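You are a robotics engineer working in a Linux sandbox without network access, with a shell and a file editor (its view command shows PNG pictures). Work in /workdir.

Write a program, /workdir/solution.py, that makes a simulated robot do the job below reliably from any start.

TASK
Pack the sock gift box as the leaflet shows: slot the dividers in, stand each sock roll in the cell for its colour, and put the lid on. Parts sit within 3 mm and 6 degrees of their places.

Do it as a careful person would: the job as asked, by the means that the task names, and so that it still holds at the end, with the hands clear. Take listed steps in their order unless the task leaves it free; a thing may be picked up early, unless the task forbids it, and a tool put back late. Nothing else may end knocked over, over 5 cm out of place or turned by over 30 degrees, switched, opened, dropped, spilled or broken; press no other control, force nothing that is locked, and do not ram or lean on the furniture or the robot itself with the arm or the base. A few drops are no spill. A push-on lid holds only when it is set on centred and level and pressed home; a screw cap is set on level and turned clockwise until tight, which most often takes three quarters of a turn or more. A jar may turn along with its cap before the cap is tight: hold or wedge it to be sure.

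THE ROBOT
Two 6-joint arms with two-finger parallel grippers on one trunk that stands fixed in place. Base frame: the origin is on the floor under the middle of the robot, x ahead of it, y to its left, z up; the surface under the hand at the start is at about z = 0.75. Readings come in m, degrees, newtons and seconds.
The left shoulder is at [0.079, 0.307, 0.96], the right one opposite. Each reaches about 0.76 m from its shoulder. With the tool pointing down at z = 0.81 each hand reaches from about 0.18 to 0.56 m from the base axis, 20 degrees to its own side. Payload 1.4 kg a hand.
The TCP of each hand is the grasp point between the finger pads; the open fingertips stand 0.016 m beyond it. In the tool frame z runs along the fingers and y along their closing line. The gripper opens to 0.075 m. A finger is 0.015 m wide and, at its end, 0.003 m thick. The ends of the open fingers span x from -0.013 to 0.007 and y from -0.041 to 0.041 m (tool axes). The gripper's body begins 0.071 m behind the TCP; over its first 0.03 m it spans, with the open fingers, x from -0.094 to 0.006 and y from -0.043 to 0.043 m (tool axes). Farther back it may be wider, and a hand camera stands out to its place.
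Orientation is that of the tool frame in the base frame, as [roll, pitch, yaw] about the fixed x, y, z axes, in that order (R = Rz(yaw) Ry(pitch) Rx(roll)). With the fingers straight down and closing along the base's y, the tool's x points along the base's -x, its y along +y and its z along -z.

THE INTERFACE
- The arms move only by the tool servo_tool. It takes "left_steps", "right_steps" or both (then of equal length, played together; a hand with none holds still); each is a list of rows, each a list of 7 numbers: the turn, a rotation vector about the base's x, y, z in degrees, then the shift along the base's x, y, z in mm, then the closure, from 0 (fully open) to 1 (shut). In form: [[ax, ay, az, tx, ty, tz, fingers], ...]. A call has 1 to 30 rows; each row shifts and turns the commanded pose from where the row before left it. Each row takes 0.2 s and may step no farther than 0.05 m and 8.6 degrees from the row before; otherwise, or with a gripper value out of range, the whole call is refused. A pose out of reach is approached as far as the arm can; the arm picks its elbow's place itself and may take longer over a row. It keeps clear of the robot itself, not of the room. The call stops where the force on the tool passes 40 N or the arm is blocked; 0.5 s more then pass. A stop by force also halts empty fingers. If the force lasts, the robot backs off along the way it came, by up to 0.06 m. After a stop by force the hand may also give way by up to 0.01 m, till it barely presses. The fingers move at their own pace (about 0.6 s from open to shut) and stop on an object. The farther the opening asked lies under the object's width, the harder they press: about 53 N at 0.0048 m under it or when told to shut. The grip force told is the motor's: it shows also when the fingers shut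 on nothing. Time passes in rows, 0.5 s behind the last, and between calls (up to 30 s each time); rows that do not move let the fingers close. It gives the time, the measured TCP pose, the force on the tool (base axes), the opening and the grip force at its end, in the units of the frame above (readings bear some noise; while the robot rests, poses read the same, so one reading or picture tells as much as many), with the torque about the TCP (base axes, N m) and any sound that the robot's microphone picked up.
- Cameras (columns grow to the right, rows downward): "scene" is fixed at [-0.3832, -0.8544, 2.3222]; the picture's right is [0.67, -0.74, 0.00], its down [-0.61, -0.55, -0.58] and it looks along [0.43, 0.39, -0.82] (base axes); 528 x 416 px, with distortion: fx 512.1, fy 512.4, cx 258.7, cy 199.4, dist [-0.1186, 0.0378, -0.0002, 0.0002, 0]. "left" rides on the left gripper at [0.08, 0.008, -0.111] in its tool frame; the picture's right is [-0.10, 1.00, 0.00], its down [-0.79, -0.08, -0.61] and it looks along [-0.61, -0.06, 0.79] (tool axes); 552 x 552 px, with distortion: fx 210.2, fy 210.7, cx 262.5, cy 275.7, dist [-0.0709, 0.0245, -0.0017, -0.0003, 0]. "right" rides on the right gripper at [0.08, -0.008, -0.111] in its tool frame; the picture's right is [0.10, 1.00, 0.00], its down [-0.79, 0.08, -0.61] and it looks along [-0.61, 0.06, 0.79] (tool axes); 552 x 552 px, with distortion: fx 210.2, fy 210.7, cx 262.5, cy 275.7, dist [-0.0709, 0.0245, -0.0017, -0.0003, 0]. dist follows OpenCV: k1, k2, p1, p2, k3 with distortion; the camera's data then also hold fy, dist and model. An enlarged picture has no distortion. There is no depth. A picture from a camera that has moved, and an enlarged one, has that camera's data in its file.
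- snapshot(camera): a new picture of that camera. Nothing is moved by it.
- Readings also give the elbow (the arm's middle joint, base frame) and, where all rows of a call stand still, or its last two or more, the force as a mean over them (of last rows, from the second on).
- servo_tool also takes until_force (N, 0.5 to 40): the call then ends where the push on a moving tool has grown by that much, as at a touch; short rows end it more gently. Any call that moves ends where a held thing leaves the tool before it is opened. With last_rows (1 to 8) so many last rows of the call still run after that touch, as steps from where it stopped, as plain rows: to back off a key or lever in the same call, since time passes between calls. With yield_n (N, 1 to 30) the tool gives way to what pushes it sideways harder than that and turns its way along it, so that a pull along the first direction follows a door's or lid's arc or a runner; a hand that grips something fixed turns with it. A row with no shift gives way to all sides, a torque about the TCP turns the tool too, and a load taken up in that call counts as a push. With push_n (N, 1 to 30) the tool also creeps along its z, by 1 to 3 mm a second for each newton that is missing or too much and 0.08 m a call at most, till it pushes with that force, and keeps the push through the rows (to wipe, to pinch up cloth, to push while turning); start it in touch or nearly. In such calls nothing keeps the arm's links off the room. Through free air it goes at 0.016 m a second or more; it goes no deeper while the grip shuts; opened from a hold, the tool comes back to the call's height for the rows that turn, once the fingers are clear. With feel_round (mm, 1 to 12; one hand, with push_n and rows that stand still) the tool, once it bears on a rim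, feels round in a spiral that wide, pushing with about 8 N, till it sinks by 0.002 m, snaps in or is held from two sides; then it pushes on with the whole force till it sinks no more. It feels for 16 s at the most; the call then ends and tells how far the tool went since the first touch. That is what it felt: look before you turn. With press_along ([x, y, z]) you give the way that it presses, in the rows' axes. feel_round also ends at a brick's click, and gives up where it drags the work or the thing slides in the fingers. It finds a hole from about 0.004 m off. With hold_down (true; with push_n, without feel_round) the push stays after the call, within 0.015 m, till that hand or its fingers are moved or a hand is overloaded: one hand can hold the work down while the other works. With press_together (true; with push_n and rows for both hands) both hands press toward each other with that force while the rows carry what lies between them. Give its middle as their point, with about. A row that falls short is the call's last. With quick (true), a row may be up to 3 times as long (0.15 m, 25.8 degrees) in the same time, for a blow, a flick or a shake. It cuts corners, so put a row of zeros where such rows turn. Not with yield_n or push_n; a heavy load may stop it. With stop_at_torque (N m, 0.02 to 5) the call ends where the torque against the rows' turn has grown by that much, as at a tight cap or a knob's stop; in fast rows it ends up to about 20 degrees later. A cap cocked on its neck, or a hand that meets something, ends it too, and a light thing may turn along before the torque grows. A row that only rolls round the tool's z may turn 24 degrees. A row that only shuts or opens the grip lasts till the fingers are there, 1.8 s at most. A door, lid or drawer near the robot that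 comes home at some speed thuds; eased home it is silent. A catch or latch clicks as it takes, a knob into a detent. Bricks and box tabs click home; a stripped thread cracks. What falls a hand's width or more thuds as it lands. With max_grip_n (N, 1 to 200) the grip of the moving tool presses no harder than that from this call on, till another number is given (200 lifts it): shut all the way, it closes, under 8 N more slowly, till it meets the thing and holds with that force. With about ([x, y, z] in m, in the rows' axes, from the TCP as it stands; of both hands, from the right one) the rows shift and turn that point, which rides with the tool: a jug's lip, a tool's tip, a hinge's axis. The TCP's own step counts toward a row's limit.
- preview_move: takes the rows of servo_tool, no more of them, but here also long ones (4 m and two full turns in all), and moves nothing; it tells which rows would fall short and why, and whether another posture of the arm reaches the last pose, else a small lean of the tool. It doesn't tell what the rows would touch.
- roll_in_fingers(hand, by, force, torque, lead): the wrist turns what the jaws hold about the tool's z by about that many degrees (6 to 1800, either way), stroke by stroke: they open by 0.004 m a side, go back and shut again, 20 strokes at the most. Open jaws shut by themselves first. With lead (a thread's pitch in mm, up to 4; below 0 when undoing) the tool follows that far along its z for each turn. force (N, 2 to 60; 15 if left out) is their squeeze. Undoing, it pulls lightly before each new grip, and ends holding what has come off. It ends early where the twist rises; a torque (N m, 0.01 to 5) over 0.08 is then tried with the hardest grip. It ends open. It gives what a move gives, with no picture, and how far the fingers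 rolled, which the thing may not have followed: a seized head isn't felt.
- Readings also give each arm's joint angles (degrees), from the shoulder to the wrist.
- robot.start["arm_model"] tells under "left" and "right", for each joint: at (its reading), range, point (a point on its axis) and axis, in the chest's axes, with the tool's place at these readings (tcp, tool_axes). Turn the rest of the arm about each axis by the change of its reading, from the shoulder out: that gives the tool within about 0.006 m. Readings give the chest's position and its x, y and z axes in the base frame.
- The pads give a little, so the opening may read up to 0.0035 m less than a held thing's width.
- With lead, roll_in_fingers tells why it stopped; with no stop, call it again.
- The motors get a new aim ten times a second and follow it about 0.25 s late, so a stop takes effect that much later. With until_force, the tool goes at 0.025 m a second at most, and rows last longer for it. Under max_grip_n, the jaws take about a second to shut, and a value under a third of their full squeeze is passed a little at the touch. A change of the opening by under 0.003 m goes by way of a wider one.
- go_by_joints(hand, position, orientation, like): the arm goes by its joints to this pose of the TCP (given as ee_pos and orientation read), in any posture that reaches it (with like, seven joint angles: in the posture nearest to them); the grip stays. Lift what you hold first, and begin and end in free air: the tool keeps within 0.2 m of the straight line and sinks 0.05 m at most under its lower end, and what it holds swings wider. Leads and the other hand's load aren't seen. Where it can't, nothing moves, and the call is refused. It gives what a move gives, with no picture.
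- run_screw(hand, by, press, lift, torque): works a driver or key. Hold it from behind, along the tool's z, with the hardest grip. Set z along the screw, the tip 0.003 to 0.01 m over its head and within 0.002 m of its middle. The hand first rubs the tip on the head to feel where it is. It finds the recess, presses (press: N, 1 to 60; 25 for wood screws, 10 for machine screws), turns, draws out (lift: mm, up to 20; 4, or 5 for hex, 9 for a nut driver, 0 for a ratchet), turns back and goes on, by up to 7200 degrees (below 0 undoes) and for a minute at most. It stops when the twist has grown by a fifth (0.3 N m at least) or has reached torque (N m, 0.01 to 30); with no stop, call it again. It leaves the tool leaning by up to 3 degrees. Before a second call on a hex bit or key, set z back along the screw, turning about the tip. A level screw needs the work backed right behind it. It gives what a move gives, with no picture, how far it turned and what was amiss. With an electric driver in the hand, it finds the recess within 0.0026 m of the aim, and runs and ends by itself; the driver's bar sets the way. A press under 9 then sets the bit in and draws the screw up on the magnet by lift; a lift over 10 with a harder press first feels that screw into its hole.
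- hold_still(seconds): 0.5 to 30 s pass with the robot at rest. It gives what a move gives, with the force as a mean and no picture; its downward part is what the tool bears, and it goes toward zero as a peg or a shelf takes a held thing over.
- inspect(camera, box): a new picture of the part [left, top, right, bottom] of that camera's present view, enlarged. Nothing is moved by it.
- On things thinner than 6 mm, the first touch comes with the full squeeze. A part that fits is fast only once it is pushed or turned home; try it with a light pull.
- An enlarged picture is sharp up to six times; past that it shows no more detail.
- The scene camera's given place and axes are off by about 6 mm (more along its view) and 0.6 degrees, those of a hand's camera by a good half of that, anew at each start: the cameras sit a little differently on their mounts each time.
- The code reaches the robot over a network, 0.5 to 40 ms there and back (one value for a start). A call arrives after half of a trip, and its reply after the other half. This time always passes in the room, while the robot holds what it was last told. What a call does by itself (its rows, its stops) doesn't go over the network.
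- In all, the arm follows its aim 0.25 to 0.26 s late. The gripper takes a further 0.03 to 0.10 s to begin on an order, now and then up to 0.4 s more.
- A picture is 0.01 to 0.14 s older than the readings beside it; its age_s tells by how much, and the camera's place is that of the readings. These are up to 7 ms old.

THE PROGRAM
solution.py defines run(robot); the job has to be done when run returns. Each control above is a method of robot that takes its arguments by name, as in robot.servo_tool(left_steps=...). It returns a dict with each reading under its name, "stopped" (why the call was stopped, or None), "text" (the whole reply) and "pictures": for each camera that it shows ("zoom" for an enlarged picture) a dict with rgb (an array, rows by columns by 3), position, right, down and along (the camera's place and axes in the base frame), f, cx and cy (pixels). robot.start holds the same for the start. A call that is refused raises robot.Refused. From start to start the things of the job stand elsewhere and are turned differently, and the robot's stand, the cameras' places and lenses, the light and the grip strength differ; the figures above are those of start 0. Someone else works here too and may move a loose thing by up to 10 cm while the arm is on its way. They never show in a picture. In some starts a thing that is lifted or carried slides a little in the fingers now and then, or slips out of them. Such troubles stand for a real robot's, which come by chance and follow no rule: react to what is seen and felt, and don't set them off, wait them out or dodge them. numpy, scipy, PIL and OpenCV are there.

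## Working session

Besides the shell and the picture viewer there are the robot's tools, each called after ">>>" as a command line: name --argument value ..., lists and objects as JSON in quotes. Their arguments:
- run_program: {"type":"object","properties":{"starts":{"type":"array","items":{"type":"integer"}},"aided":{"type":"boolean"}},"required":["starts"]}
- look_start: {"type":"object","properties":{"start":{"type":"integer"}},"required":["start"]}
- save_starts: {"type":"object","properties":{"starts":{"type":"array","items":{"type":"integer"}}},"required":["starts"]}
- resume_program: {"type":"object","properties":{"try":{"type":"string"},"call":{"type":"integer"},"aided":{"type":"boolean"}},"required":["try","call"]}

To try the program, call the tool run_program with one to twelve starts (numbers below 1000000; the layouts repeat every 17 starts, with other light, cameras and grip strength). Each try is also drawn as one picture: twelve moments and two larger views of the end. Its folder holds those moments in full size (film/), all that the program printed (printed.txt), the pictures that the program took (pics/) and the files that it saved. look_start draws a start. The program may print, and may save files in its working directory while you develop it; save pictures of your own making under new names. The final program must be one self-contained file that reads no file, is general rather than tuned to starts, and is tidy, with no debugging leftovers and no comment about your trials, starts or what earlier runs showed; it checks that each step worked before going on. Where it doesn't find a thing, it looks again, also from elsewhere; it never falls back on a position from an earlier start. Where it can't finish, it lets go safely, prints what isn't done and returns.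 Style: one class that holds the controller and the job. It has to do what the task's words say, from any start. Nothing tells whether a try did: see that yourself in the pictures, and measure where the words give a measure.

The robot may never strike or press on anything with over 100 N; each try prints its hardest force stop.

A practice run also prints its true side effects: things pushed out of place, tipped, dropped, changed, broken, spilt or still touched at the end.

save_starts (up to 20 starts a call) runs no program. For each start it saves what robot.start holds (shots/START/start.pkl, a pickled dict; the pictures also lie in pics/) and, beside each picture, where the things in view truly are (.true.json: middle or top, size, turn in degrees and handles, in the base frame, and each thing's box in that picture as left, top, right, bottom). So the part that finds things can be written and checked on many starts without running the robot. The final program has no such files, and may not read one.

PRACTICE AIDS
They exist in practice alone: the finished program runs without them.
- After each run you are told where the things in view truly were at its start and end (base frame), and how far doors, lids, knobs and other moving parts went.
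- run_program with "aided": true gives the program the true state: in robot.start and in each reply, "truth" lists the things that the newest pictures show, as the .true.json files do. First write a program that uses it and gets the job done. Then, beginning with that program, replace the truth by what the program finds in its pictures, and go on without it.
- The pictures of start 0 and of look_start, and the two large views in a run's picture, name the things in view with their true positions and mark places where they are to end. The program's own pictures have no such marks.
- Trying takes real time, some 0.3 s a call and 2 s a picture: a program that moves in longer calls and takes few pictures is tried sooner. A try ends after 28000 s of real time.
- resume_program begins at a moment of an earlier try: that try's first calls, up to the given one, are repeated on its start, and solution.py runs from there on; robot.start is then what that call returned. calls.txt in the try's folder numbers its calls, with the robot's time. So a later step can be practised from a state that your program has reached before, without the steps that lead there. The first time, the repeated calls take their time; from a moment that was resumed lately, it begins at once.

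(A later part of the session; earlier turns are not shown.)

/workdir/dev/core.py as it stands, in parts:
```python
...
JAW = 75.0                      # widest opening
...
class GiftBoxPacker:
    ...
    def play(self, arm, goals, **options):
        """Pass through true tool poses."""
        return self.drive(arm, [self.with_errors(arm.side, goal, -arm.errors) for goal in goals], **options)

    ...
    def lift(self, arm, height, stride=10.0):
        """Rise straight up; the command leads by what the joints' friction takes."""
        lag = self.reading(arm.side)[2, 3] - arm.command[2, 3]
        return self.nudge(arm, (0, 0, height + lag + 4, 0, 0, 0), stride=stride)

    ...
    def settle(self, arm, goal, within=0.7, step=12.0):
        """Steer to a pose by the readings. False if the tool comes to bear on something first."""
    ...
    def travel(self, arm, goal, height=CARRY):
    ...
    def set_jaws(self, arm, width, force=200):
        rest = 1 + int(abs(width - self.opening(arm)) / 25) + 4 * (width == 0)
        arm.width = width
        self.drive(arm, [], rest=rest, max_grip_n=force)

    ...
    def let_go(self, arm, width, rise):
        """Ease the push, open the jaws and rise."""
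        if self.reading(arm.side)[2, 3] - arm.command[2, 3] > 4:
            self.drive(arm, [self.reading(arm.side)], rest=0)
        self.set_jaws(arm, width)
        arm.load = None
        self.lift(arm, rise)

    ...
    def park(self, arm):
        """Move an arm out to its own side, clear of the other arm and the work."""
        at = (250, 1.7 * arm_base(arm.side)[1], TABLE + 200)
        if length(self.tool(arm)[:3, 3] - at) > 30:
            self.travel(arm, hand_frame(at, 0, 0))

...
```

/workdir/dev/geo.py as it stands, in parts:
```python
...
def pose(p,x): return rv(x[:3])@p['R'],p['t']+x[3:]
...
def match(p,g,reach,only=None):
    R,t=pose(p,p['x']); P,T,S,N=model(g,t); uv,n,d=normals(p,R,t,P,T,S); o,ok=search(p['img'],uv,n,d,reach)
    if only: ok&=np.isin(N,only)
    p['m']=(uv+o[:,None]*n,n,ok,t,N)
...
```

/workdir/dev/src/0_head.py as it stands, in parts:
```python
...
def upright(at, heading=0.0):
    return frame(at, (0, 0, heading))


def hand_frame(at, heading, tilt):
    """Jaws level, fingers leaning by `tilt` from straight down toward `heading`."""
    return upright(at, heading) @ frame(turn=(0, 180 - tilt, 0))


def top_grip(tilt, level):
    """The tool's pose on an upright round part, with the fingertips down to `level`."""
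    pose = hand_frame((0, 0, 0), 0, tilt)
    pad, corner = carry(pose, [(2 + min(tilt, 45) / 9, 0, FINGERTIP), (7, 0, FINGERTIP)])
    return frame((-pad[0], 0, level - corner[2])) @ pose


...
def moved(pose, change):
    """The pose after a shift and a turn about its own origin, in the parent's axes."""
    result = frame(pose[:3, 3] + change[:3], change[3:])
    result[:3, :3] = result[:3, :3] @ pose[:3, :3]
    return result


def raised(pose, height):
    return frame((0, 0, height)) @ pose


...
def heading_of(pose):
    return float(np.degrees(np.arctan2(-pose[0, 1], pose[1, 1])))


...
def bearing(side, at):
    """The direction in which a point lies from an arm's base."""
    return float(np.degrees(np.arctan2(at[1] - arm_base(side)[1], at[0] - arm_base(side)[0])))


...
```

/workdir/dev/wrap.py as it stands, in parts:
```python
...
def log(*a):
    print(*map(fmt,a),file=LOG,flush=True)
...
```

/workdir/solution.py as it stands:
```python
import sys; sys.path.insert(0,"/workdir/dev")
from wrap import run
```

>>> run_program --starts '[0,30,87,88,89,91,96,105,90,93,97,101]' --aided true

```text
start 0: the program ran to its end; ended at 849 s after 866 calls; force stops 0; side effects: none; picture: runs/022_start0/film.png
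truly, at the start (base frame, m): gift box middle [0.39, -0.2, 0.771], turned -90.0 degrees; long divider middle [0.44, -0.515, 0.772], turned -90.0 degrees; long divider middle [0.48, -0.515, 0.772], turned -90.0 degrees; short divider middle [0.32, -0.515, 0.772], turned -90.0 degrees; short divider middle [0.36, -0.515, 0.772], turned -90.0 degrees; short divider middle [0.4, -0.515, 0.772], turned -90.0 degrees; pink sock roll middle [0.421, 0.015, 0.78], turned -78.0 degrees; yellow sock roll middle [0.368, 0.284, 0.776], turned -113.0 degrees; green sock roll middle [0.462, 0.163, 0.78], turned -4.0 degrees; red sock roll middle [0.288, 0.322, 0.776], turned 135.0 degrees; blue sock roll middle [0.341, 0.144, 0.78], turned -80.0 degrees; grey sock roll middle [0.326, 0.067, 0.78], turned -171.0 degrees; grey sock roll middle [0.28, 0.005, 0.776], turned -35.0 degrees; blue sock roll middle [0.636, -0.021, 0.776], turned 119.0 degrees; red sock roll middle [0.451, 0.346, 0.776], turned -157.0 degrees; green sock roll middle [0.407, 0.082, 0.78], turned -105.0 degrees
truly, at the end (base frame, m): gift box middle [0.389, -0.201, 0.771], turned -90.0 degrees; long divider middle [0.415, -0.201, 0.772], turned 90.0 degrees; long divider middle [0.364, -0.201, 0.772], turned 90.0 degrees; short divider middle [0.389, -0.252, 0.772], turned 0.0 degrees; short divider middle [0.389, -0.201, 0.772], turned 0.0 degrees; short divider middle [0.39, -0.15, 0.772], turned 0.0 degrees; pink sock roll middle [0.338, -0.277, 0.78], turned -114.0 degrees; yellow sock roll middle [0.44, -0.176, 0.78], turned -163.0 degrees; green sock roll middle [0.338, -0.176, 0.78], turned -36.0 degrees; red sock roll middle [0.44, -0.278, 0.78], turned 69.0 degrees; blue sock roll middle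 [0.39, -0.278, 0.78], turned -133.0 degrees; grey sock roll middle [0.39, -0.227, 0.78], turned -177.0 degrees; grey sock roll middle [0.39, -0.175, 0.78], turned -46.0 degrees; blue sock roll middle [0.389, -0.123, 0.78], turned 95.0 degrees; red sock roll middle [0.338, -0.124, 0.78], turned 148.0 degrees; green sock roll middle [0.44, -0.226, 0.78], turned -107.0 degrees
The gift box is packed and closed.

start 30: the program ran to its end; ended at 871 s after 848 calls; force stops 0; side effects: none; picture: runs/022_start30/film.png
truly, at the start (base frame, m): gift box middle [0.49, -0.15, 0.771], turned -90.0 degrees; long divider middle [0.54, -0.465, 0.772], turned -90.0 degrees; long divider middle [0.58, -0.465, 0.772], turned -90.0 degrees; short divider middle [0.42, -0.465, 0.772], turned -90.0 degrees; short divider middle [0.46, -0.465, 0.772], turned -90.0 degrees; short divider middle [0.5, -0.465, 0.772], turned -90.0 degrees; pink sock roll middle [0.5, 0.063, 0.78], turned -90.0 degrees; yellow sock roll middle [0.429, 0.131, 0.78], turned -53.0 degrees; green sock roll middle [0.571, 0.199, 0.78], turned -16.0 degrees; red sock roll middle [0.497, 0.251, 0.78], turned -108.0 degrees; blue sock roll middle [0.379, 0.366, 0.776], turned -115.0 degrees; grey sock roll middle [0.571, 0.063, 0.78], turned 95.0 degrees; grey sock roll middle [0.429, 0.063, 0.78], turned 132.0 degrees; blue sock roll middle [0.571, 0.267, 0.78], turned 169.0 degrees; red sock roll middle [0.429, 0.199, 0.78], turned -154.0 degrees; green sock roll middle [0.741, 0.009, 0.776], turned 110.0 degrees
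truly, at the end (base frame, m): gift box middle [0.49, -0.147, 0.771], turned -90.0 degrees; long divider middle [0.465, -0.147, 0.772], turned 90.0 degrees; long divider middle [0.516, -0.147, 0.772], turned 90.0 degrees; short divider middle [0.49, -0.147, 0.772], turned 0.0 degrees; short divider middle [0.49, -0.096, 0.772], turned 0.0 degrees; short divider middle [0.491, -0.198, 0.772], turned 0.0 degrees; pink sock roll middle [0.44, -0.224, 0.78], turned -120.0 degrees; yellow sock roll middle [0.438, -0.172, 0.78], turned -70.0 degrees; green sock roll middle [0.543, -0.173, 0.78], turned -50.0 degrees; red sock roll middle [0.439, -0.07, 0.78], turned -146.0 degrees; blue sock roll middle [0.49, -0.069, 0.78], turned -169.0 degrees; grey sock roll middle [0.49, -0.172, 0.78], turned 71.0 degrees; grey sock roll middle [0.49, -0.121, 0.78], turned 120.0 degrees; blue sock roll middle [0.49, -0.223, 0.78], turned 132.0 degrees; red sock roll middle [0.541, -0.223, 0.78], turned 159.0 degrees; green sock roll middle [0.438, -0.121, 0.78], turned 85.0 degrees
The gift box is packed and closed.

start 87: the program ran to its end; ended at 906 s after 928 calls; force stops 0; side effects: none; picture: runs/022_start87/film.png
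truly, at the start (base frame, m): gift box middle [0.49, -0.1, 0.771], turned -90.0 degrees; long divider middle [0.54, -0.415, 0.772], turned -90.0 degrees; long divider middle [0.58, -0.415, 0.772], turned -90.0 degrees; short divider middle [0.42, -0.415, 0.772], turned -90.0 degrees; short divider middle [0.46, -0.415, 0.772], turned -90.0 degrees; short divider middle [0.5, -0.415, 0.772], turned -90.0 degrees; pink sock roll middle [0.5, 0.113, 0.78], turned -90.0 degrees; yellow sock roll middle [0.434, 0.423, 0.776], turned -87.0 degrees; green sock roll middle [0.571, 0.249, 0.78], turned -16.0 degrees; red sock roll middle [0.417, 0.287, 0.781], turned -157.0 degrees; blue sock roll middle [0.5, 0.249, 0.78], turned 58.0 degrees; grey sock roll middle [0.743, 0.061, 0.776], turned -64.0 degrees; grey sock roll middle [0.429, 0.113, 0.78], turned 132.0 degrees; blue sock roll middle [0.571, 0.317, 0.78], turned 169.0 degrees; red sock roll middle [0.552, 0.388, 0.776], turned -56.0 degrees; green sock roll middle [0.5, 0.181, 0.78], turned -117.0 degrees
truly, at the end (base frame, m): gift box middle [0.49, -0.097, 0.771], turned -90.0 degrees; long divider middle [0.464, -0.097, 0.772], turned 90.0 degrees; long divider middle [0.515, -0.097, 0.772], turned 90.0 degrees; short divider middle [0.49, -0.097, 0.772], turned 0.0 degrees; short divider middle [0.49, -0.148, 0.772], turned 0.0 degrees; short divider middle [0.489, -0.046, 0.772], turned -180.0 degrees; pink sock roll middle [0.54, -0.02, 0.78], turned -111.0 degrees; yellow sock roll middle [0.439, -0.124, 0.78], turned -151.0 degrees; green sock roll middle [0.541, -0.122, 0.78], turned -52.0 degrees; red sock roll middle [0.541, -0.174, 0.78], turned 147.0 degrees; blue sock roll middle [0.489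, -0.02, 0.78], turned 28.0 degrees; grey sock roll middle [0.489, -0.072, 0.78], turned -85.0 degrees; grey sock roll middle [0.49, -0.123, 0.78], turned 115.0 degrees; blue sock roll middle [0.49, -0.174, 0.78], turned 120.0 degrees; red sock roll middle [0.438, -0.021, 0.78], turned -105.0 degrees; green sock roll middle [0.439, -0.072, 0.78], turned -156.0 degrees
The gift box is packed and closed.

start 88: the program ran to its end; ended at 900 s after 894 calls; force stops 0; side effects: none; picture: runs/022_start88/film.png
truly, at the start (base frame, m): gift box middle [0.49, -0.05, 0.771], turned -90.0 degrees; long divider middle [0.54, -0.365, 0.772], turned -90.0 degrees; long divider middle [0.58, -0.365, 0.772], turned -90.0 degrees; short divider middle [0.42, -0.365, 0.772], turned -90.0 degrees; short divider middle [0.46, -0.365, 0.772], turned -90.0 degrees; short divider middle [0.5, -0.365, 0.772], turned -90.0 degrees; pink sock roll middle [0.521, 0.165, 0.78], turned -78.0 degrees; yellow sock roll middle [0.438, 0.217, 0.78], turned -41.0 degrees; green sock roll middle [0.567, 0.291, 0.78], turned 19.0 degrees; red sock roll middle [0.424, 0.436, 0.776], turned -72.0 degrees; blue sock roll middle [0.493, 0.298, 0.78], turned 70.0 degrees; grey sock roll middle [0.591, 0.18, 0.78], turned 107.0 degrees; grey sock roll middle [0.376, 0.121, 0.776], turned 105.0 degrees; blue sock roll middle [0.548, 0.38, 0.78], turned -179.0 degrees; red sock roll middle [0.417, 0.318, 0.78], turned 174.0 degrees; green sock roll middle [0.472, 0.375, 0.781], turned 94.0 degrees
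truly, at the end (base frame, m): gift box middle [0.494, -0.042, 0.771], turned -90.0 degrees; long divider middle [0.519, -0.042, 0.772], turned -90.0 degrees; long divider middle [0.468, -0.043, 0.772], turned 90.0 degrees; short divider middle [0.494, -0.043, 0.772], turned -180.0 degrees; short divider middle [0.493, 0.008, 0.772], turned 0.0 degrees; short divider middle [0.495, -0.093, 0.772], turned 0.0 degrees; pink sock roll middle [0.443, -0.12, 0.78], turned -110.0 degrees; yellow sock roll middle [0.544, -0.017, 0.78], turned -73.0 degrees; green sock roll middle [0.545, -0.068, 0.78], turned -28.0 degrees; red sock roll middle [0.442, 0.034, 0.78], turned -138.0 degrees; blue sock roll middle [0.495, -0.12, 0.78], turned 26.0 degrees; grey sock roll middle [0.494, -0.069, 0.78], turned 80.0 degrees; grey sock roll middle [0.494, -0.018, 0.78], turned 94.0 degrees; blue sock roll middle [0.492, 0.035, 0.78], turned 130.0 degrees; red sock roll middle [0.546, -0.119, 0.78], turned 130.0 degrees; green sock roll middle [0.441, -0.017, 0.78], turned 43.0 degrees
The gift box is packed and closed.

start 89: the program ran to its end; ended at 906 s after 934 calls; force stops 0; side effects: none; picture: runs/022_start89/film.png
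truly, at the start (base frame, m): gift box middle [0.44, -0.1, 0.771], turned -90.0 degrees; long divider middle [0.49, -0.415, 0.772], turned -90.0 degrees; long divider middle [0.53, -0.415, 0.772], turned -90.0 degrees; short divider middle [0.37, -0.415, 0.772], turned -90.0 degrees; short divider middle [0.41, -0.415, 0.772], turned -90.0 degrees; short divider middle [0.45, -0.415, 0.772], turned -90.0 degrees; pink sock roll middle [0.45, 0.113, 0.78], turned -90.0 degrees; yellow sock roll middle [0.379, 0.181, 0.78], turned -53.0 degrees; green sock roll middle [0.4, 0.389, 0.776], turned -56.0 degrees; red sock roll middle [0.545, 0.384, 0.776], turned 105.0 degrees; blue sock roll middle [0.48, 0.387, 0.776], turned -10.0 degrees; grey sock roll middle [0.652, 0.086, 0.776], turned 79.0 degrees; grey sock roll middle [0.379, 0.113, 0.78], turned 132.0 degrees; blue sock roll middle [0.482, 0.248, 0.78], turned 166.0 degrees; red sock roll middle [0.379, 0.249, 0.78], turned -154.0 degrees; green sock roll middle [0.45, 0.181, 0.78], turned -117.0 degrees
truly, at the end (base frame, m): gift box middle [0.442, -0.101, 0.771], turned -91.0 degrees; long divider middle [0.468, -0.102, 0.772], turned 89.0 degrees; long divider middle [0.417, -0.101, 0.772], turned 89.0 degrees; short divider middle [0.442, -0.101, 0.772], turned -1.0 degrees; short divider middle [0.443, -0.05, 0.772], turned 0.0 degrees; short divider middle [0.442, -0.152, 0.772], turned -1.0 degrees; pink sock roll middle [0.494, -0.024, 0.78], turned -111.0 degrees; yellow sock roll middle [0.39, -0.126, 0.78], turned -85.0 degrees; green sock roll middle [0.493, -0.127, 0.78], turned -115.0 degrees; red sock roll middle [0.491, -0.179, 0.78], turned 48.0 degrees; blue sock roll middle [0.443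, -0.024, 0.78], turned -60.0 degrees; grey sock roll middle [0.441, -0.076, 0.78], turned 54.0 degrees; grey sock roll middle [0.441, -0.127, 0.78], turned 78.0 degrees; blue sock roll middle [0.441, -0.178, 0.78], turned 121.0 degrees; red sock roll middle [0.391, -0.023, 0.78], turned 167.0 degrees; green sock roll middle [0.391, -0.075, 0.78], turned -148.0 degrees
The gift box is packed and closed.

start 91: the program ran to its end; ended at 1054 s after 995 calls; force stops 0; side effects: none; picture: runs/022_start91/film.png
truly, at the start (base frame, m): gift box middle [0.49, -0.15, 0.771], turned -90.0 degrees; long divider middle [0.54, -0.465, 0.772], turned -90.0 degrees; long divider middle [0.58, -0.465, 0.772], turned -90.0 degrees; short divider middle [0.42, -0.465, 0.772], turned -90.0 degrees; short divider middle [0.46, -0.465, 0.772], turned -90.0 degrees; short divider middle [0.5, -0.465, 0.772], turned -90.0 degrees; pink sock roll middle [0.584, 0.399, 0.776], turned 176.0 degrees; yellow sock roll middle [0.429, 0.131, 0.78], turned -53.0 degrees; green sock roll middle [0.501, 0.271, 0.78], turned 150.0 degrees; red sock roll middle [0.429, 0.267, 0.78], turned 21.0 degrees; blue sock roll middle [0.5, 0.199, 0.78], turned 58.0 degrees; grey sock roll middle [0.571, 0.063, 0.78], turned 95.0 degrees; grey sock roll middle [0.376, 0.006, 0.776], turned -167.0 degrees; blue sock roll middle [0.484, 0.34, 0.776], turned 149.0 degrees; red sock roll middle [0.729, 0.029, 0.776], turned 47.0 degrees; green sock roll middle [0.5, 0.131, 0.78], turned -117.0 degrees
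truly, at the end (base frame, m): gift box middle [0.49, -0.152, 0.771], turned -89.0 degrees; long divider middle [0.465, -0.152, 0.772], turned 90.0 degrees; long divider middle [0.516, -0.151, 0.772], turned 90.0 degrees; short divider middle [0.49, -0.152, 0.772], turned 0.0 degrees; short divider middle [0.49, -0.101, 0.772], turned 1.0 degrees; short divider middle [0.491, -0.202, 0.772], turned 1.0 degrees; pink sock roll middle [0.54, -0.075, 0.78], turned 119.0 degrees; yellow sock roll middle [0.44, -0.178, 0.78], turned -70.0 degrees; green sock roll middle [0.439, -0.127, 0.78], turned 105.0 degrees; red sock roll middle [0.542, -0.227, 0.78], turned -38.0 degrees; blue sock roll middle [0.49, -0.074, 0.78], turned 29.0 degrees; grey sock roll middle [0.491, -0.177, 0.78], turned 72.0 degrees; grey sock roll middle [0.49, -0.125, 0.78], turned -167.0 degrees; blue sock roll middle [0.491, -0.228, 0.78], turned 115.0 degrees; red sock roll middle [0.439, -0.076, 0.78], turned 23.0 degrees; green sock roll middle [0.542, -0.176, 0.78], turned -113.0 degrees
The gift box is packed and closed.

start 96: the program ran to its end; ended at 839 s after 787 calls; force stops 0; side effects: none; picture: runs/022_start96/film.png
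truly, at the start (base frame, m): gift box middle [0.49, -0.1, 0.771], turned -90.0 degrees; long divider middle [0.54, -0.415, 0.772], turned -90.0 degrees; long divider middle [0.58, -0.415, 0.772], turned -90.0 degrees; short divider middle [0.42, -0.415, 0.772], turned -90.0 degrees; short divider middle [0.46, -0.415, 0.772], turned -90.0 degrees; short divider middle [0.5, -0.415, 0.772], turned -90.0 degrees; pink sock roll middle [0.5, 0.113, 0.78], turned -90.0 degrees; yellow sock roll middle [0.429, 0.181, 0.78], turned -53.0 degrees; green sock roll middle [0.571, 0.249, 0.78], turned -16.0 degrees; red sock roll middle [0.429, 0.317, 0.78], turned 21.0 degrees; blue sock roll middle [0.522, 0.447, 0.776], turned -151.0 degrees; grey sock roll middle [0.702, 0.101, 0.776], turned 122.0 degrees; grey sock roll middle [0.429, 0.113, 0.78], turned 132.0 degrees; blue sock roll middle [0.527, 0.324, 0.78], turned 133.0 degrees; red sock roll middle [0.429, 0.249, 0.78], turned -154.0 degrees; green sock roll middle [0.5, 0.181, 0.78], turned -117.0 degrees
truly, at the end (base frame, m): gift box middle [0.487, -0.098, 0.771], turned -90.0 degrees; long divider middle [0.461, -0.098, 0.772], turned 91.0 degrees; long divider middle [0.512, -0.098, 0.772], turned 91.0 degrees; short divider middle [0.487, -0.098, 0.772], turned 0.0 degrees; short divider middle [0.486, -0.047, 0.772], turned -180.0 degrees; short divider middle [0.488, -0.149, 0.772], turned 1.0 degrees; pink sock roll middle [0.537, -0.021, 0.78], turned -112.0 degrees; yellow sock roll middle [0.436, -0.123, 0.78], turned -83.0 degrees; green sock roll middle [0.538, -0.122, 0.78], turned -51.0 degrees; red sock roll middle [0.435, -0.021, 0.78], turned -22.0 degrees; blue sock roll middle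 [0.486, -0.02, 0.78], turned 145.0 degrees; grey sock roll middle [0.487, -0.073, 0.78], turned 110.0 degrees; grey sock roll middle [0.487, -0.123, 0.78], turned 127.0 degrees; blue sock roll middle [0.488, -0.176, 0.78], turned 83.0 degrees; red sock roll middle [0.539, -0.174, 0.78], turned 164.0 degrees; green sock roll middle [0.435, -0.073, 0.78], turned -146.0 degrees
The gift box is packed and closed.

start 105: the program ran to its end; ended at 774 s after 752 calls; force stops 0; side effects: none; picture: runs/022_start105/film.png
truly, at the start (base frame, m): gift box middle [0.49, -0.05, 0.771], turned -90.0 degrees; long divider middle [0.54, -0.365, 0.772], turned -90.0 degrees; long divider middle [0.58, -0.365, 0.772], turned -90.0 degrees; short divider middle [0.42, -0.365, 0.772], turned -90.0 degrees; short divider middle [0.46, -0.365, 0.772], turned -90.0 degrees; short divider middle [0.5, -0.365, 0.772], turned -90.0 degrees; pink sock roll middle [0.521, 0.165, 0.78], turned -78.0 degrees; yellow sock roll middle [0.438, 0.217, 0.78], turned -41.0 degrees; green sock roll middle [0.567, 0.291, 0.78], turned 19.0 degrees; red sock roll middle [0.424, 0.436, 0.776], turned -72.0 degrees; blue sock roll middle [0.493, 0.298, 0.78], turned 70.0 degrees; grey sock roll middle [0.591, 0.18, 0.78], turned 107.0 degrees; grey sock roll middle [0.376, 0.121, 0.776], turned 105.0 degrees; blue sock roll middle [0.548, 0.379, 0.78], turned -179.0 degrees; red sock roll middle [0.417, 0.318, 0.78], turned 173.0 degrees; green sock roll middle [0.473, 0.375, 0.781], turned 94.0 degrees
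truly, at the end (base frame, m): gift box middle [0.489, -0.046, 0.771], turned -90.0 degrees; long divider middle [0.464, -0.046, 0.772], turned 90.0 degrees; long divider middle [0.515, -0.046, 0.772], turned 90.0 degrees; short divider middle [0.489, -0.046, 0.772], turned -180.0 degrees; short divider middle [0.49, 0.006, 0.772], turned 0.0 degrees; short divider middle [0.49, -0.096, 0.772], turned 0.0 degrees; pink sock roll middle [0.438, -0.123, 0.78], turned -109.0 degrees; yellow sock roll middle [0.54, -0.02, 0.78], turned -72.0 degrees; green sock roll middle [0.54, -0.071, 0.78], turned -28.0 degrees; red sock roll middle [0.438, 0.032, 0.78], turned -139.0 degrees; blue sock roll middle [0.49, -0.123, 0.78], turned 26.0 degrees; grey sock roll middle [0.49, -0.072, 0.78], turned 79.0 degrees; grey sock roll middle [0.49, -0.02, 0.78], turned 87.0 degrees; blue sock roll middle [0.49, 0.031, 0.78], turned 129.0 degrees; red sock roll middle [0.542, -0.122, 0.78], turned 138.0 degrees; green sock roll middle [0.438, -0.02, 0.78], turned 43.0 degrees
The gift box is packed and closed.

start 90: the program ran to its end; ended at 863 s after 851 calls; force stops 0; side effects: none; picture: runs/022_start90/film.png
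truly, at the start (base frame, m): gift box middle [0.39, 0.0, 0.771], turned -90.0 degrees; long divider middle [0.44, -0.315, 0.772], turned -90.0 degrees; long divider middle [0.48, -0.315, 0.772], turned -90.0 degrees; short divider middle [0.32, -0.315, 0.772], turned -90.0 degrees; short divider middle [0.36, -0.315, 0.772], turned -90.0 degrees; short divider middle [0.4, -0.315, 0.772], turned -90.0 degrees; pink sock roll middle [0.578, 0.19, 0.776], turned -35.0 degrees; yellow sock roll middle [0.271, 0.289, 0.776], turned -25.0 degrees; green sock roll middle [0.41, 0.536, 0.776], turned -90.0 degrees; red sock roll middle [0.29, 0.486, 0.776], turned -90.0 degrees; blue sock roll middle [0.4, 0.349, 0.78], turned 58.0 degrees; grey sock roll middle [0.471, 0.213, 0.78], turned 95.0 degrees; grey sock roll middle [0.319, 0.15, 0.776], turned 83.0 degrees; blue sock roll middle [0.471, 0.417, 0.78], turned 169.0 degrees; red sock roll middle [0.485, 0.49, 0.776], turned -71.0 degrees; green sock roll middle [0.327, 0.387, 0.78], turned 10.0 degrees
truly, at the end (base frame, m): gift box middle [0.39, 0.003, 0.771], turned -90.0 degrees; long divider middle [0.365, 0.003, 0.772], turned 90.0 degrees; long divider middle [0.416, 0.003, 0.772], turned 90.0 degrees; short divider middle [0.39, -0.048, 0.772], turned 0.0 degrees; short divider middle [0.391, 0.054, 0.772], turned 180.0 degrees; short divider middle [0.39, 0.003, 0.772], turned 0.0 degrees; pink sock roll middle [0.442, 0.079, 0.78], turned -76.0 degrees; yellow sock roll middle [0.338, -0.022, 0.78], turned -21.0 degrees; green sock roll middle [0.339, 0.028, 0.78], turned -169.0 degrees; red sock roll middle [0.339, 0.08, 0.78], turned 171.0 degrees; blue sock roll middle [0.389, -0.074, 0.78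], turned 12.0 degrees; grey sock roll middle [0.39, -0.022, 0.78], turned 62.0 degrees; grey sock roll middle [0.39, 0.029, 0.78], turned 64.0 degrees; blue sock roll middle [0.39, 0.08, 0.78], turned 109.0 degrees; red sock roll middle [0.441, -0.074, 0.78], turned -141.0 degrees; green sock roll middle [0.441, -0.023, 0.78], turned -60.0 degrees
The gift box is packed and closed.

start 93: the program ran to its end; ended at 908 s after 858 calls; force stops 0; side effects: none; picture: runs/022_start93/film.png
truly, at the start (base frame, m): gift box middle [0.44, -0.15, 0.771], turned -90.0 degrees; long divider middle [0.49, -0.465, 0.772], turned -90.0 degrees; long divider middle [0.53, -0.465, 0.772], turned -90.0 degrees; short divider middle [0.37, -0.465, 0.772], turned -90.0 degrees; short divider middle [0.41, -0.465, 0.772], turned -90.0 degrees; short divider middle [0.45, -0.465, 0.772], turned -90.0 degrees; pink sock roll middle [0.45, 0.063, 0.78], turned -90.0 degrees; yellow sock roll middle [0.379, 0.131, 0.78], turned -53.0 degrees; green sock roll middle [0.521, 0.199, 0.78], turned -16.0 degrees; red sock roll middle [0.379, 0.267, 0.78], turned 21.0 degrees; blue sock roll middle [0.519, 0.356, 0.776], turned 92.0 degrees; grey sock roll middle [0.701, 0.01, 0.776], turned 2.0 degrees; grey sock roll middle [0.379, 0.063, 0.78], turned 132.0 degrees; blue sock roll middle [0.521, 0.267, 0.78], turned 169.0 degrees; red sock roll middle [0.449, 0.177, 0.78], turned -104.0 degrees; green sock roll middle [0.448, 0.4, 0.776], turned 178.0 degrees
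truly, at the end (base frame, m): gift box middle [0.442, -0.146, 0.771], turned -89.0 degrees; long divider middle [0.467, -0.145, 0.772], turned 91.0 degrees; long divider middle [0.416, -0.146, 0.772], turned 91.0 degrees; short divider middle [0.442, -0.146, 0.772], turned 1.0 degrees; short divider middle [0.442, -0.094, 0.772], turned 1.0 degrees; short divider middle [0.443, -0.197, 0.772], turned 1.0 degrees; pink sock roll middle [0.391, -0.224, 0.78], turned -120.0 degrees; yellow sock roll middle [0.39, -0.171, 0.78], turned -70.0 degrees; green sock roll middle [0.39, -0.121, 0.78], turned -56.0 degrees; red sock roll middle [0.39, -0.069, 0.78], turned -21.0 degrees; blue sock roll middle [0.444, -0.222, 0.78], turned 31.0 degrees; grey sock roll middle [0.441, -0.12, 0.78], turned -22.0 degrees; grey sock roll middle [0.442, -0.172, 0.78], turned 123.0 degrees; blue sock roll middle [0.441, -0.068, 0.78], turned 128.0 degrees; red sock roll middle [0.494, -0.221, 0.78], turned -149.0 degrees; green sock roll middle [0.494, -0.17, 0.78], turned 116.0 degrees
The gift box is packed and closed.

start 97: the program ran to its end; ended at 816 s after 836 calls; force stops 0; side effects: none; picture: runs/022_start97/film.png
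truly, at the start (base frame, m): gift box middle [0.39, -0.15, 0.771], turned -90.0 degrees; long divider middle [0.44, -0.465, 0.772], turned -90.0 degrees; long divider middle [0.48, -0.465, 0.772], turned -90.0 degrees; short divider middle [0.32, -0.465, 0.772], turned -90.0 degrees; short divider middle [0.36, -0.465, 0.772], turned -90.0 degrees; short divider middle [0.4, -0.465, 0.772], turned -90.0 degrees; pink sock roll middle [0.4, 0.063, 0.78], turned -90.0 degrees; yellow sock roll middle [0.329, 0.131, 0.78], turned -53.0 degrees; green sock roll middle [0.473, 0.252, 0.78], turned 0.0 degrees; red sock roll middle [0.269, 0.283, 0.778], turned 4.0 degrees; blue sock roll middle [0.4, 0.199, 0.78], turned 58.0 degrees; grey sock roll middle [0.471, 0.063, 0.78], turned 95.0 degrees; grey sock roll middle [0.611, 0.027, 0.776], turned -19.0 degrees; blue sock roll middle [0.398, 0.367, 0.776], turned 16.0 degrees; red sock roll middle [0.32, 0.22, 0.78], turned -70.0 degrees; green sock roll middle [0.4, 0.131, 0.78], turned -117.0 degrees
truly, at the end (base frame, m): gift box middle [0.389, -0.151, 0.771], turned -90.0 degrees; long divider middle [0.415, -0.151, 0.772], turned 90.0 degrees; long divider middle [0.364, -0.15, 0.772], turned 90.0 degrees; short divider middle [0.39, -0.099, 0.772], turned 0.0 degrees; short divider middle [0.389, -0.15, 0.772], turned 0.0 degrees; short divider middle [0.389, -0.201, 0.772], turned 0.0 degrees; pink sock roll middle [0.337, -0.228, 0.78], turned -122.0 degrees; yellow sock roll middle [0.338, -0.176, 0.78], turned -71.0 degrees; green sock roll middle [0.44, -0.176, 0.78], turned -45.0 degrees; red sock roll middle [0.338, -0.073, 0.78], turned -106.0 degrees; blue sock roll middle [0.389, -0.073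, 0.78], turned 26.0 degrees; grey sock roll middle [0.389, -0.175, 0.78], turned 79.0 degrees; grey sock roll middle [0.389, -0.124, 0.78], turned -35.0 degrees; blue sock roll middle [0.391, -0.227, 0.78], turned -44.0 degrees; red sock roll middle [0.44, -0.226, 0.78], turned -97.0 degrees; green sock roll middle [0.338, -0.125, 0.78], turned -138.0 degrees
The gift box is packed and closed.

start 101: the program ran to its end; ended at 811 s after 838 calls; force stops 0; side effects: none; picture: runs/022_start101/film.png
truly, at the start (base frame, m): gift box middle [0.34, -0.05, 0.771], turned -90.0 degrees; long divider middle [0.39, -0.365, 0.772], turned -90.0 degrees; long divider middle [0.43, -0.365, 0.772], turned -90.0 degrees; short divider middle [0.27, -0.365, 0.772], turned -90.0 degrees; short divider middle [0.31, -0.365, 0.772], turned -90.0 degrees; short divider middle [0.35, -0.365, 0.772], turned -90.0 degrees; pink sock roll middle [0.35, 0.163, 0.78], turned -90.0 degrees; yellow sock roll middle [0.267, 0.267, 0.781], turned -82.0 degrees; green sock roll middle [0.421, 0.299, 0.78], turned -16.0 degrees; red sock roll middle [0.327, 0.467, 0.776], turned -39.0 degrees; blue sock roll middle [0.418, 0.432, 0.776], turned -164.0 degrees; grey sock roll middle [0.546, 0.103, 0.776], turned 35.0 degrees; grey sock roll middle [0.279, 0.163, 0.78], turned 132.0 degrees; blue sock roll middle [0.421, 0.367, 0.78], turned 169.0 degrees; red sock roll middle [0.242, 0.438, 0.776], turned 30.0 degrees; green sock roll middle [0.35, 0.231, 0.78], turned -117.0 degrees
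truly, at the end (base frame, m): gift box middle [0.342, -0.047, 0.771], turned -90.0 degrees; long divider middle [0.367, -0.047, 0.772], turned 90.0 degrees; long divider middle [0.316, -0.047, 0.772], turned 90.0 degrees; short divider middle [0.342, -0.046, 0.772], turned 0.0 degrees; short divider middle [0.342, 0.005, 0.772], turned 0.0 degrees; short divider middle [0.342, -0.098, 0.772], turned 0.0 degrees; pink sock roll middle [0.392, 0.031, 0.78], turned -115.0 degrees; yellow sock roll middle [0.29, -0.072, 0.78], turned -85.0 degrees; green sock roll middle [0.393, -0.072, 0.78], turned -63.0 degrees; red sock roll middle [0.393, -0.122, 0.78], turned -121.0 degrees; blue sock roll middle [0.342, 0.03, 0.78], turned 133.0 degrees; grey sock roll middle [0.341, -0.072, 0.78], turned 15.0 degrees; grey sock roll middle [0.342, -0.021, 0.78], turned 111.0 degrees; blue sock roll middle [0.341, -0.123, 0.78], turned 114.0 degrees; red sock roll middle [0.29, 0.031, 0.78], turned -89.0 degrees; green sock roll middle [0.29, -0.022, 0.78], turned -147.0 degrees
The gift box is packed and closed.
```

```bash
cd /workdir/dev; python3 sc.py 022 | grep -v yaw | cut -c1-110; python3 cells.py 022 | tail -1; python3 graze.py 022 | awk 'NF>1'; for s in 91 89 87 88; do echo == $s; grep -E "^#[0-9]+ (move|judged|stood None)" ../runs/022_start$s/log.txt | awk '/judged/{gsub(/[][]/," "); if(sqrt($4^2+$5^2)<1.9 && $6==1)next} /move/{gsub(/[][]/," "); printf "%s %s %s(%d,%d)>%s t%s; ",$1,substr($3,1,1),$4,$5,$6,$8,$12; next} {printf "[%s] ",$0}'; echo; done
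```

```text
022_start0 takeDiv 5 caught 2 push 0 carry 12 put 12 find 1/1 lid 1 stops 0 text 0 END 866 calls 848.8 s; real
022_start30 takeDiv 5 caught 3 push 0 carry 13 put 13 find 1/1 lid 1 stops 0 text 0 END 848 calls 871.0 s; rea
022_start87 takeDiv 5 caught 2 push 0 carry 14 put 14 find 1/1 lid 1 stops 0 text 0 END 928 calls 906.1 s; rea
022_start88 takeDiv 5 caught 5 push 0 carry 12 put 12 find 1/1 lid 1 stops 0 text 0 END 894 calls 900.2 s; rea
022_start89 takeDiv 5 caught 3 push 0 carry 16 put 13 find 1/1 lid 1 stops 0 text 0 END 934 calls 905.6 s; rea
022_start90 takeDiv 7 caught 4 push 0 carry 13 put 13 find 1/1 lid 1 stops 0 text 0 END 851 calls 863.4 s; rea
022_start91 takeDiv 5 caught 1 push 0 carry 14 put 14 find 1/1 lid 1 stops 0 text 0 END 995 calls 1053.9 s; re
022_start93 takeDiv 5 caught 3 push 0 carry 14 put 13 find 1/1 lid 1 stops 0 text 0 END 858 calls 907.6 s; rea
022_start96 takeDiv 5 caught 2 push 0 carry 12 put 12 find 1/1 lid 1 stops 0 text 0 END 787 calls 838.8 s; rea
022_start97 takeDiv 5 caught 1 push 0 carry 12 put 12 find 1/1 lid 1 stops 0 text 0 END 836 calls 816.5 s; rea
022_start101 takeDiv 5 caught 4 push 0 carry 12 put 12 find 1/1 lid 1 stops 0 text 0 END 838 calls 810.7 s; re
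022_start105 takeDiv 5 caught 3 push 0 carry 13 put 12 find 1/1 lid 1 stops 0 text 0 END 752 calls 774.4 s; re
120 [1.54 1.54 1.58 1.65 1.67 1.73 1.74 1.74 1.77 1.79 1.83 2.09]
022_start101 #66look_at:gift (-1,2)@46 #110look_at:gift (0,2)@90 #238look_at:gift (1,-2)@219
022_start105 #100look_at:gift (0,2)@81
/022_start30 #73look_at:gift (0,2)@53
/022_start87 #203look_at:gift (-1,2)@186
/022_start88 #112look_at:gift (0,2)@91 #159look_at:gift (-1,2)@141 #194held_di:gift (2,2) #199look_at:gift (-2,-1) #238look_at:gift (3,1)@220
/022_start90 #55held_di:gift (1,2) #60look_at:gift (-2,-1)
/022_start93 #66look_at:gift (0,2)@49 #110look_at:gift (0,2)@93
/022_start96 #155look_at:gift (-2,1)@134
== 91
#361 l red(424,265)>green t27; #406 r red(434,-128)>red t22; #446 l blue(479,338)>blue t56; #492 r green(497,131)>green t36; #527 l pink(565,268)>pink t44; #572 l grey(568,62)>grey t44; #609 l yellow(401,369)>yellow t44; [#654 judged yellow  -2.7  3.8  1] [#657 judged yellow  0.3 0.9  2] [#660 judged yellow  0.5 0.8  3] #660 l yellow(424,130)>yellow t36; #714 l pink(579,397)>pink t36; #747 r grey(371,5)>grey t22; #778 l green(496,268)>green t36; #826 l blue(474,209)>blue t32; #869 l red(724,30)>None t62; #893 l red(425,265)>red t27; 
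== 89
#289 l red(387,259)>red t44; #295 l red(544,398)>red t44; #351 l blue(490,259)>blue t40; [#389 judged blue   3.  -0.4  1] [#392 judged blue   3.4 -0.9  2] [#395 judged blue   3.6 -0.8  3] [#398 judged blue   3.4 -1.   4] #398 r blue(456,-169)>blue t22; #442 l green(441,200)>green t36; #445 l green(403,397)>green t36; #481 l pink(529,191)>pink t32; #515 l yellow(450,326)>yellow t32; #559 l grey(388,123)>grey t27; #601 l pink(425,147)>pink t22; #604 l pink(457,123)>pink t22; #646 l yellow(387,189)>yellow t40; #691 l grey(655,105)>grey t40; #751 l blue(483,391)>blue t40; #798 l green(448,193)>green t32; #836 l red(436,273)>red t32; 
== 87
#266 l red(425,289)>yellow t27; #315 r red(448,-122)>red t22; #351 l green(581,250)>green t44; #389 l blue(580,318)>blue t44; #427 l yellow(494,322)>yellow t36; #473 l pink(583,183)>pink t40; #517 l grey(438,115)>grey t36; #555 l pink(511,115)>pink t32; #603 l yellow(443,425)>yellow t32; #657 l blue(512,250)>blue t22; #710 l green(509,183)>green t22; #745 l red(562,389)>red t40; #788 l grey(746,64)>None t62; #815 l grey(583,251)>grey t32; 
== 88
#303 l red(417,321)>red t44; [#342 judged red  0.7 2.4  1] [#345 judged red  1. 0.  2] #345 l green(574,292)>green t36; #387 l blue(501,300)>blue t36; #437 l yellow(443,219)>yellow t32; #484 l grey(596,180)>grey t36; #533 l pink(526,166)>pink t32; #582 l pink(700,127)>pink t48; #626 r grey(380,123)>grey t22; #668 l yellow(523,487)>yellow t27; #715 l blue(552,382)>blue t36; #744 l green(477,379)>green t40; #799 l red(427,439)>red t27; 
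```

```bash
cd /workdir; python3 - <<'E'
import glob,re,numpy as np
np.set_printoptions(precision=1,suppress=True,linewidth=200)
R=[];V=[];W=[]
for D in sorted(glob.glob('runs/01[789]_*')+glob.glob('runs/02[12]_*')):
    mode=None; nw=0
    for l in open(D+'/log.txt'):
        if '>> ' in l: mode=l.split('>> ')[1].split()[0]
        m=re.match(r'#(\d+) held \[(.*)\] (\S+)',l)
        if m:
            a=np.array(m[2].split(),float)
            if mode=='put_roll':
                R.append(a)
                if abs(a[2])>1.5 or abs(a[0])>1.8 or abs(a[4])>1.5: print(D,l.strip())
            if mode=='insert_divider': V.append(a)
            if mode=='take_lid': W.append(a)
        if 'TEXT' in l and 'reach' not in l: print(D,l.strip()[-150:])
for A in (R,V,W): A=np.array(A); print(len(A),A.std(0),abs(A).max(0))
E
```

```text
runs/017_start34 #1336 held [ 1.1  0.1 -4.7 -0.2 -5.1 -0. ] 0.5 40.4
runs/017_start34 #2012 held [-0.1  0.3 -7.2 -0.3 -5.  -0. ] 0.55 40.4
runs/017_start34 #2231 held [ 0.6  0.1 -6.7 -0.5 -3.7 -0. ] 0.48 40.4
runs/017_start35 #1799 held [ 1.   0.1 -7.7 -0.  -3.8 -0. ] 0.45 40.3
runs/017_start35 #1857 held [-2.1  0.   2.1 -0.  -0.3 -0. ] 0.98 40.3
runs/017_start35 #1910 held [-1.3 -0.1  4.5 -0.1 -0.2 -0. ] 0.98 40.3
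runs/017_start35 #2028 held [-1.5 -0.2  2.7 -0.3  0.2  0. ] 0.98 40.3
runs/017_start35 #2140 held [-2.  -0.3  2.2 -0.4  0.4  0. ] 0.98 40.3
runs/017_start35 #2198 held [-1.4  0.   2.8 -0.1 -0.2 -0. ] 0.97 40.3
runs/017_start35 #2398 held [-0.1 -0.   2.6 -0.  -0.5 -0. ] 0.98 40.6
runs/017_start35 #2450 held [-1.4  0.   3.2 -0.1  0.2  0. ] 0.97 40.3
runs/017_start35 #2565 held [-0.3 -0.2  1.6 -0.3 -0.3 -0. ] 0.97 40.3
runs/017_start35 #2741 held [-1.2  0.4  2.1  0.4  0.3 -0. ] 0.98 40.3
runs/017_start35 #2884 held [-2.   0.   0.7 -0.  -0.  -0. ] 0.98 40.3
runs/017_start35 #2947 held [ 0.6  0.1 -7.4 -0.  -4.3  0. ] 0.48 40.6
runs/017_start40 #420 held [ 0.3 -0.3 -4.6  0.4 -0.2  0. ] 0.17 40.1
runs/017_start40 #3215 held [-0.4 -0.4 -3.9  0.5 -5.7 -0. ] 0.38 40.3
runs/017_start40 #3276 held [-0.3 -0.3 -2.8  0.5 -5.9  0. ] 0.37 40.3
runs/017_start40 #3398 held [-0.9 -0.1  5.3 -0.1  0.   0. ] 0.98 40.3
runs/017_start42 #552 held [-0.7 -0.2 -1.8  0.2 -6.7  0. ] 0.33 40.7
runs/017_start42 #564 held [ 0.4  0.4 -4.5  0.2 -5.2 -0. ] 0.37 40.7
runs/017_start42 #2784 held [ 1.4  0.3  3.4  0.3 -0.3  0. ] 0.98 40.7
runs/017_start47 #280 held [ 1.5  0.1 -7.7  0.4 -5.5 -0. ] 0.27 40.3
runs/017_start48 #2222 held [-2.  -0.  -6.3 -0.  -0.5 -0. ] 0.5 40.3
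runs/018_start56 #2747 held [ 1.7 -0.   2.6  0.  -0.2 -0. ] 0.97 40.3
runs/018_start57 #611 held [ 1.1 -0.   3.1 -0.2 -0.2  0. ] 0.98 40.3
runs/022_start0 #726 held [-2.4 -0.  -2.9  0.1 -0.3 -0. ] 0.15 40.4
runs/022_start105 #493 held [ 0.5  0.5 -8.2 -0.2 -7.5  0. ] 0.22 40.8
runs/022_start30 #374 held [ 1.6 -0.4  2.1  0.6 -3.8  0. ] 0.13 40.5
runs/022_start90 #547 held [ 1.8  0.1 -9.   0.  -1.9 -0. ] 0.5 40.7
1124 [0.2 0.1 0.8 0.1 0.6 0. ] [2.4 0.5 9.  0.6 7.5 0. ]
329 [0.9 0.  0.5 0.  0.7 0. ] [4.7 0.  2.7 0.  4.  0. ]
37 [0.7 0.4 1.4 0.2 0.2 0.1] [1.5 1.5 3.9 0.4 0.4 0.3]
```

```bash
cd /workdir/dev; cat > x_shove.py <<'E'
"""practice only: the robot itself shifts and turns the box and the lid, and the program isn't told"""
import wrap
from wrap import *
def shove(p,pose,grip,shift,turn,width,up):
    a=p.right; p.park(p.left); a.width=width; p.travel(a,raised(pose@grip,45)); p.settle(a,pose@grip); p.set_jaws(a,0,40)
    if up: p.lift(a,up)
    path=[moved(pose,np.array([*shift,0,0,0,turn])*s)@grip for s in np.linspace(0,1,12)]
    p.play(a,[raised(q,up+3) for q in path],stride=8.); p.settle(a,path[-1]); p.let_go(a,width,60); log('SHOVED',shift,turn)
def body(p):
    k=int(abs(p.state['right_ee_pos'][0])*1e4+p.robot.start['pictures']['left']['f']*10); rng=np.random.default_rng(k); s=rng.choice([-1,1]); when=rng.integers(3)
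    def box(): shove(p,p.box,hand_frame((0,-105,40),0,20),(-45,-35),s*rng.uniform(10,22),40,0)
    slot,fill,close=p.slot_divider,p.fill_cells,p.close_box
    def slot2(*a):
        if len(p.dividers_in)==(0,0,3)[when]: box()
        slot(*a)
    def fill2():
        shove(p,p.lid,upright((0,0,0),bearing('right',p.lid[:,3])-heading_of(p.lid))@top_grip(np.interp(p.lid[0,3],(545,695),(25,46)),44),(-38,-55),s*rng.uniform(10,25),JAW,20); fill()
    p.slot_divider,p.fill_cells=slot2,fill2
    p.run()
def run(robot): wrap.run(robot,body)
E
printf 'import sys; sys.path.insert(0,"/workdir/dev")\nfrom x_shove import run\n' > ../solution.py; python3 -c "import x_shove"
```

```text
(no output)
```

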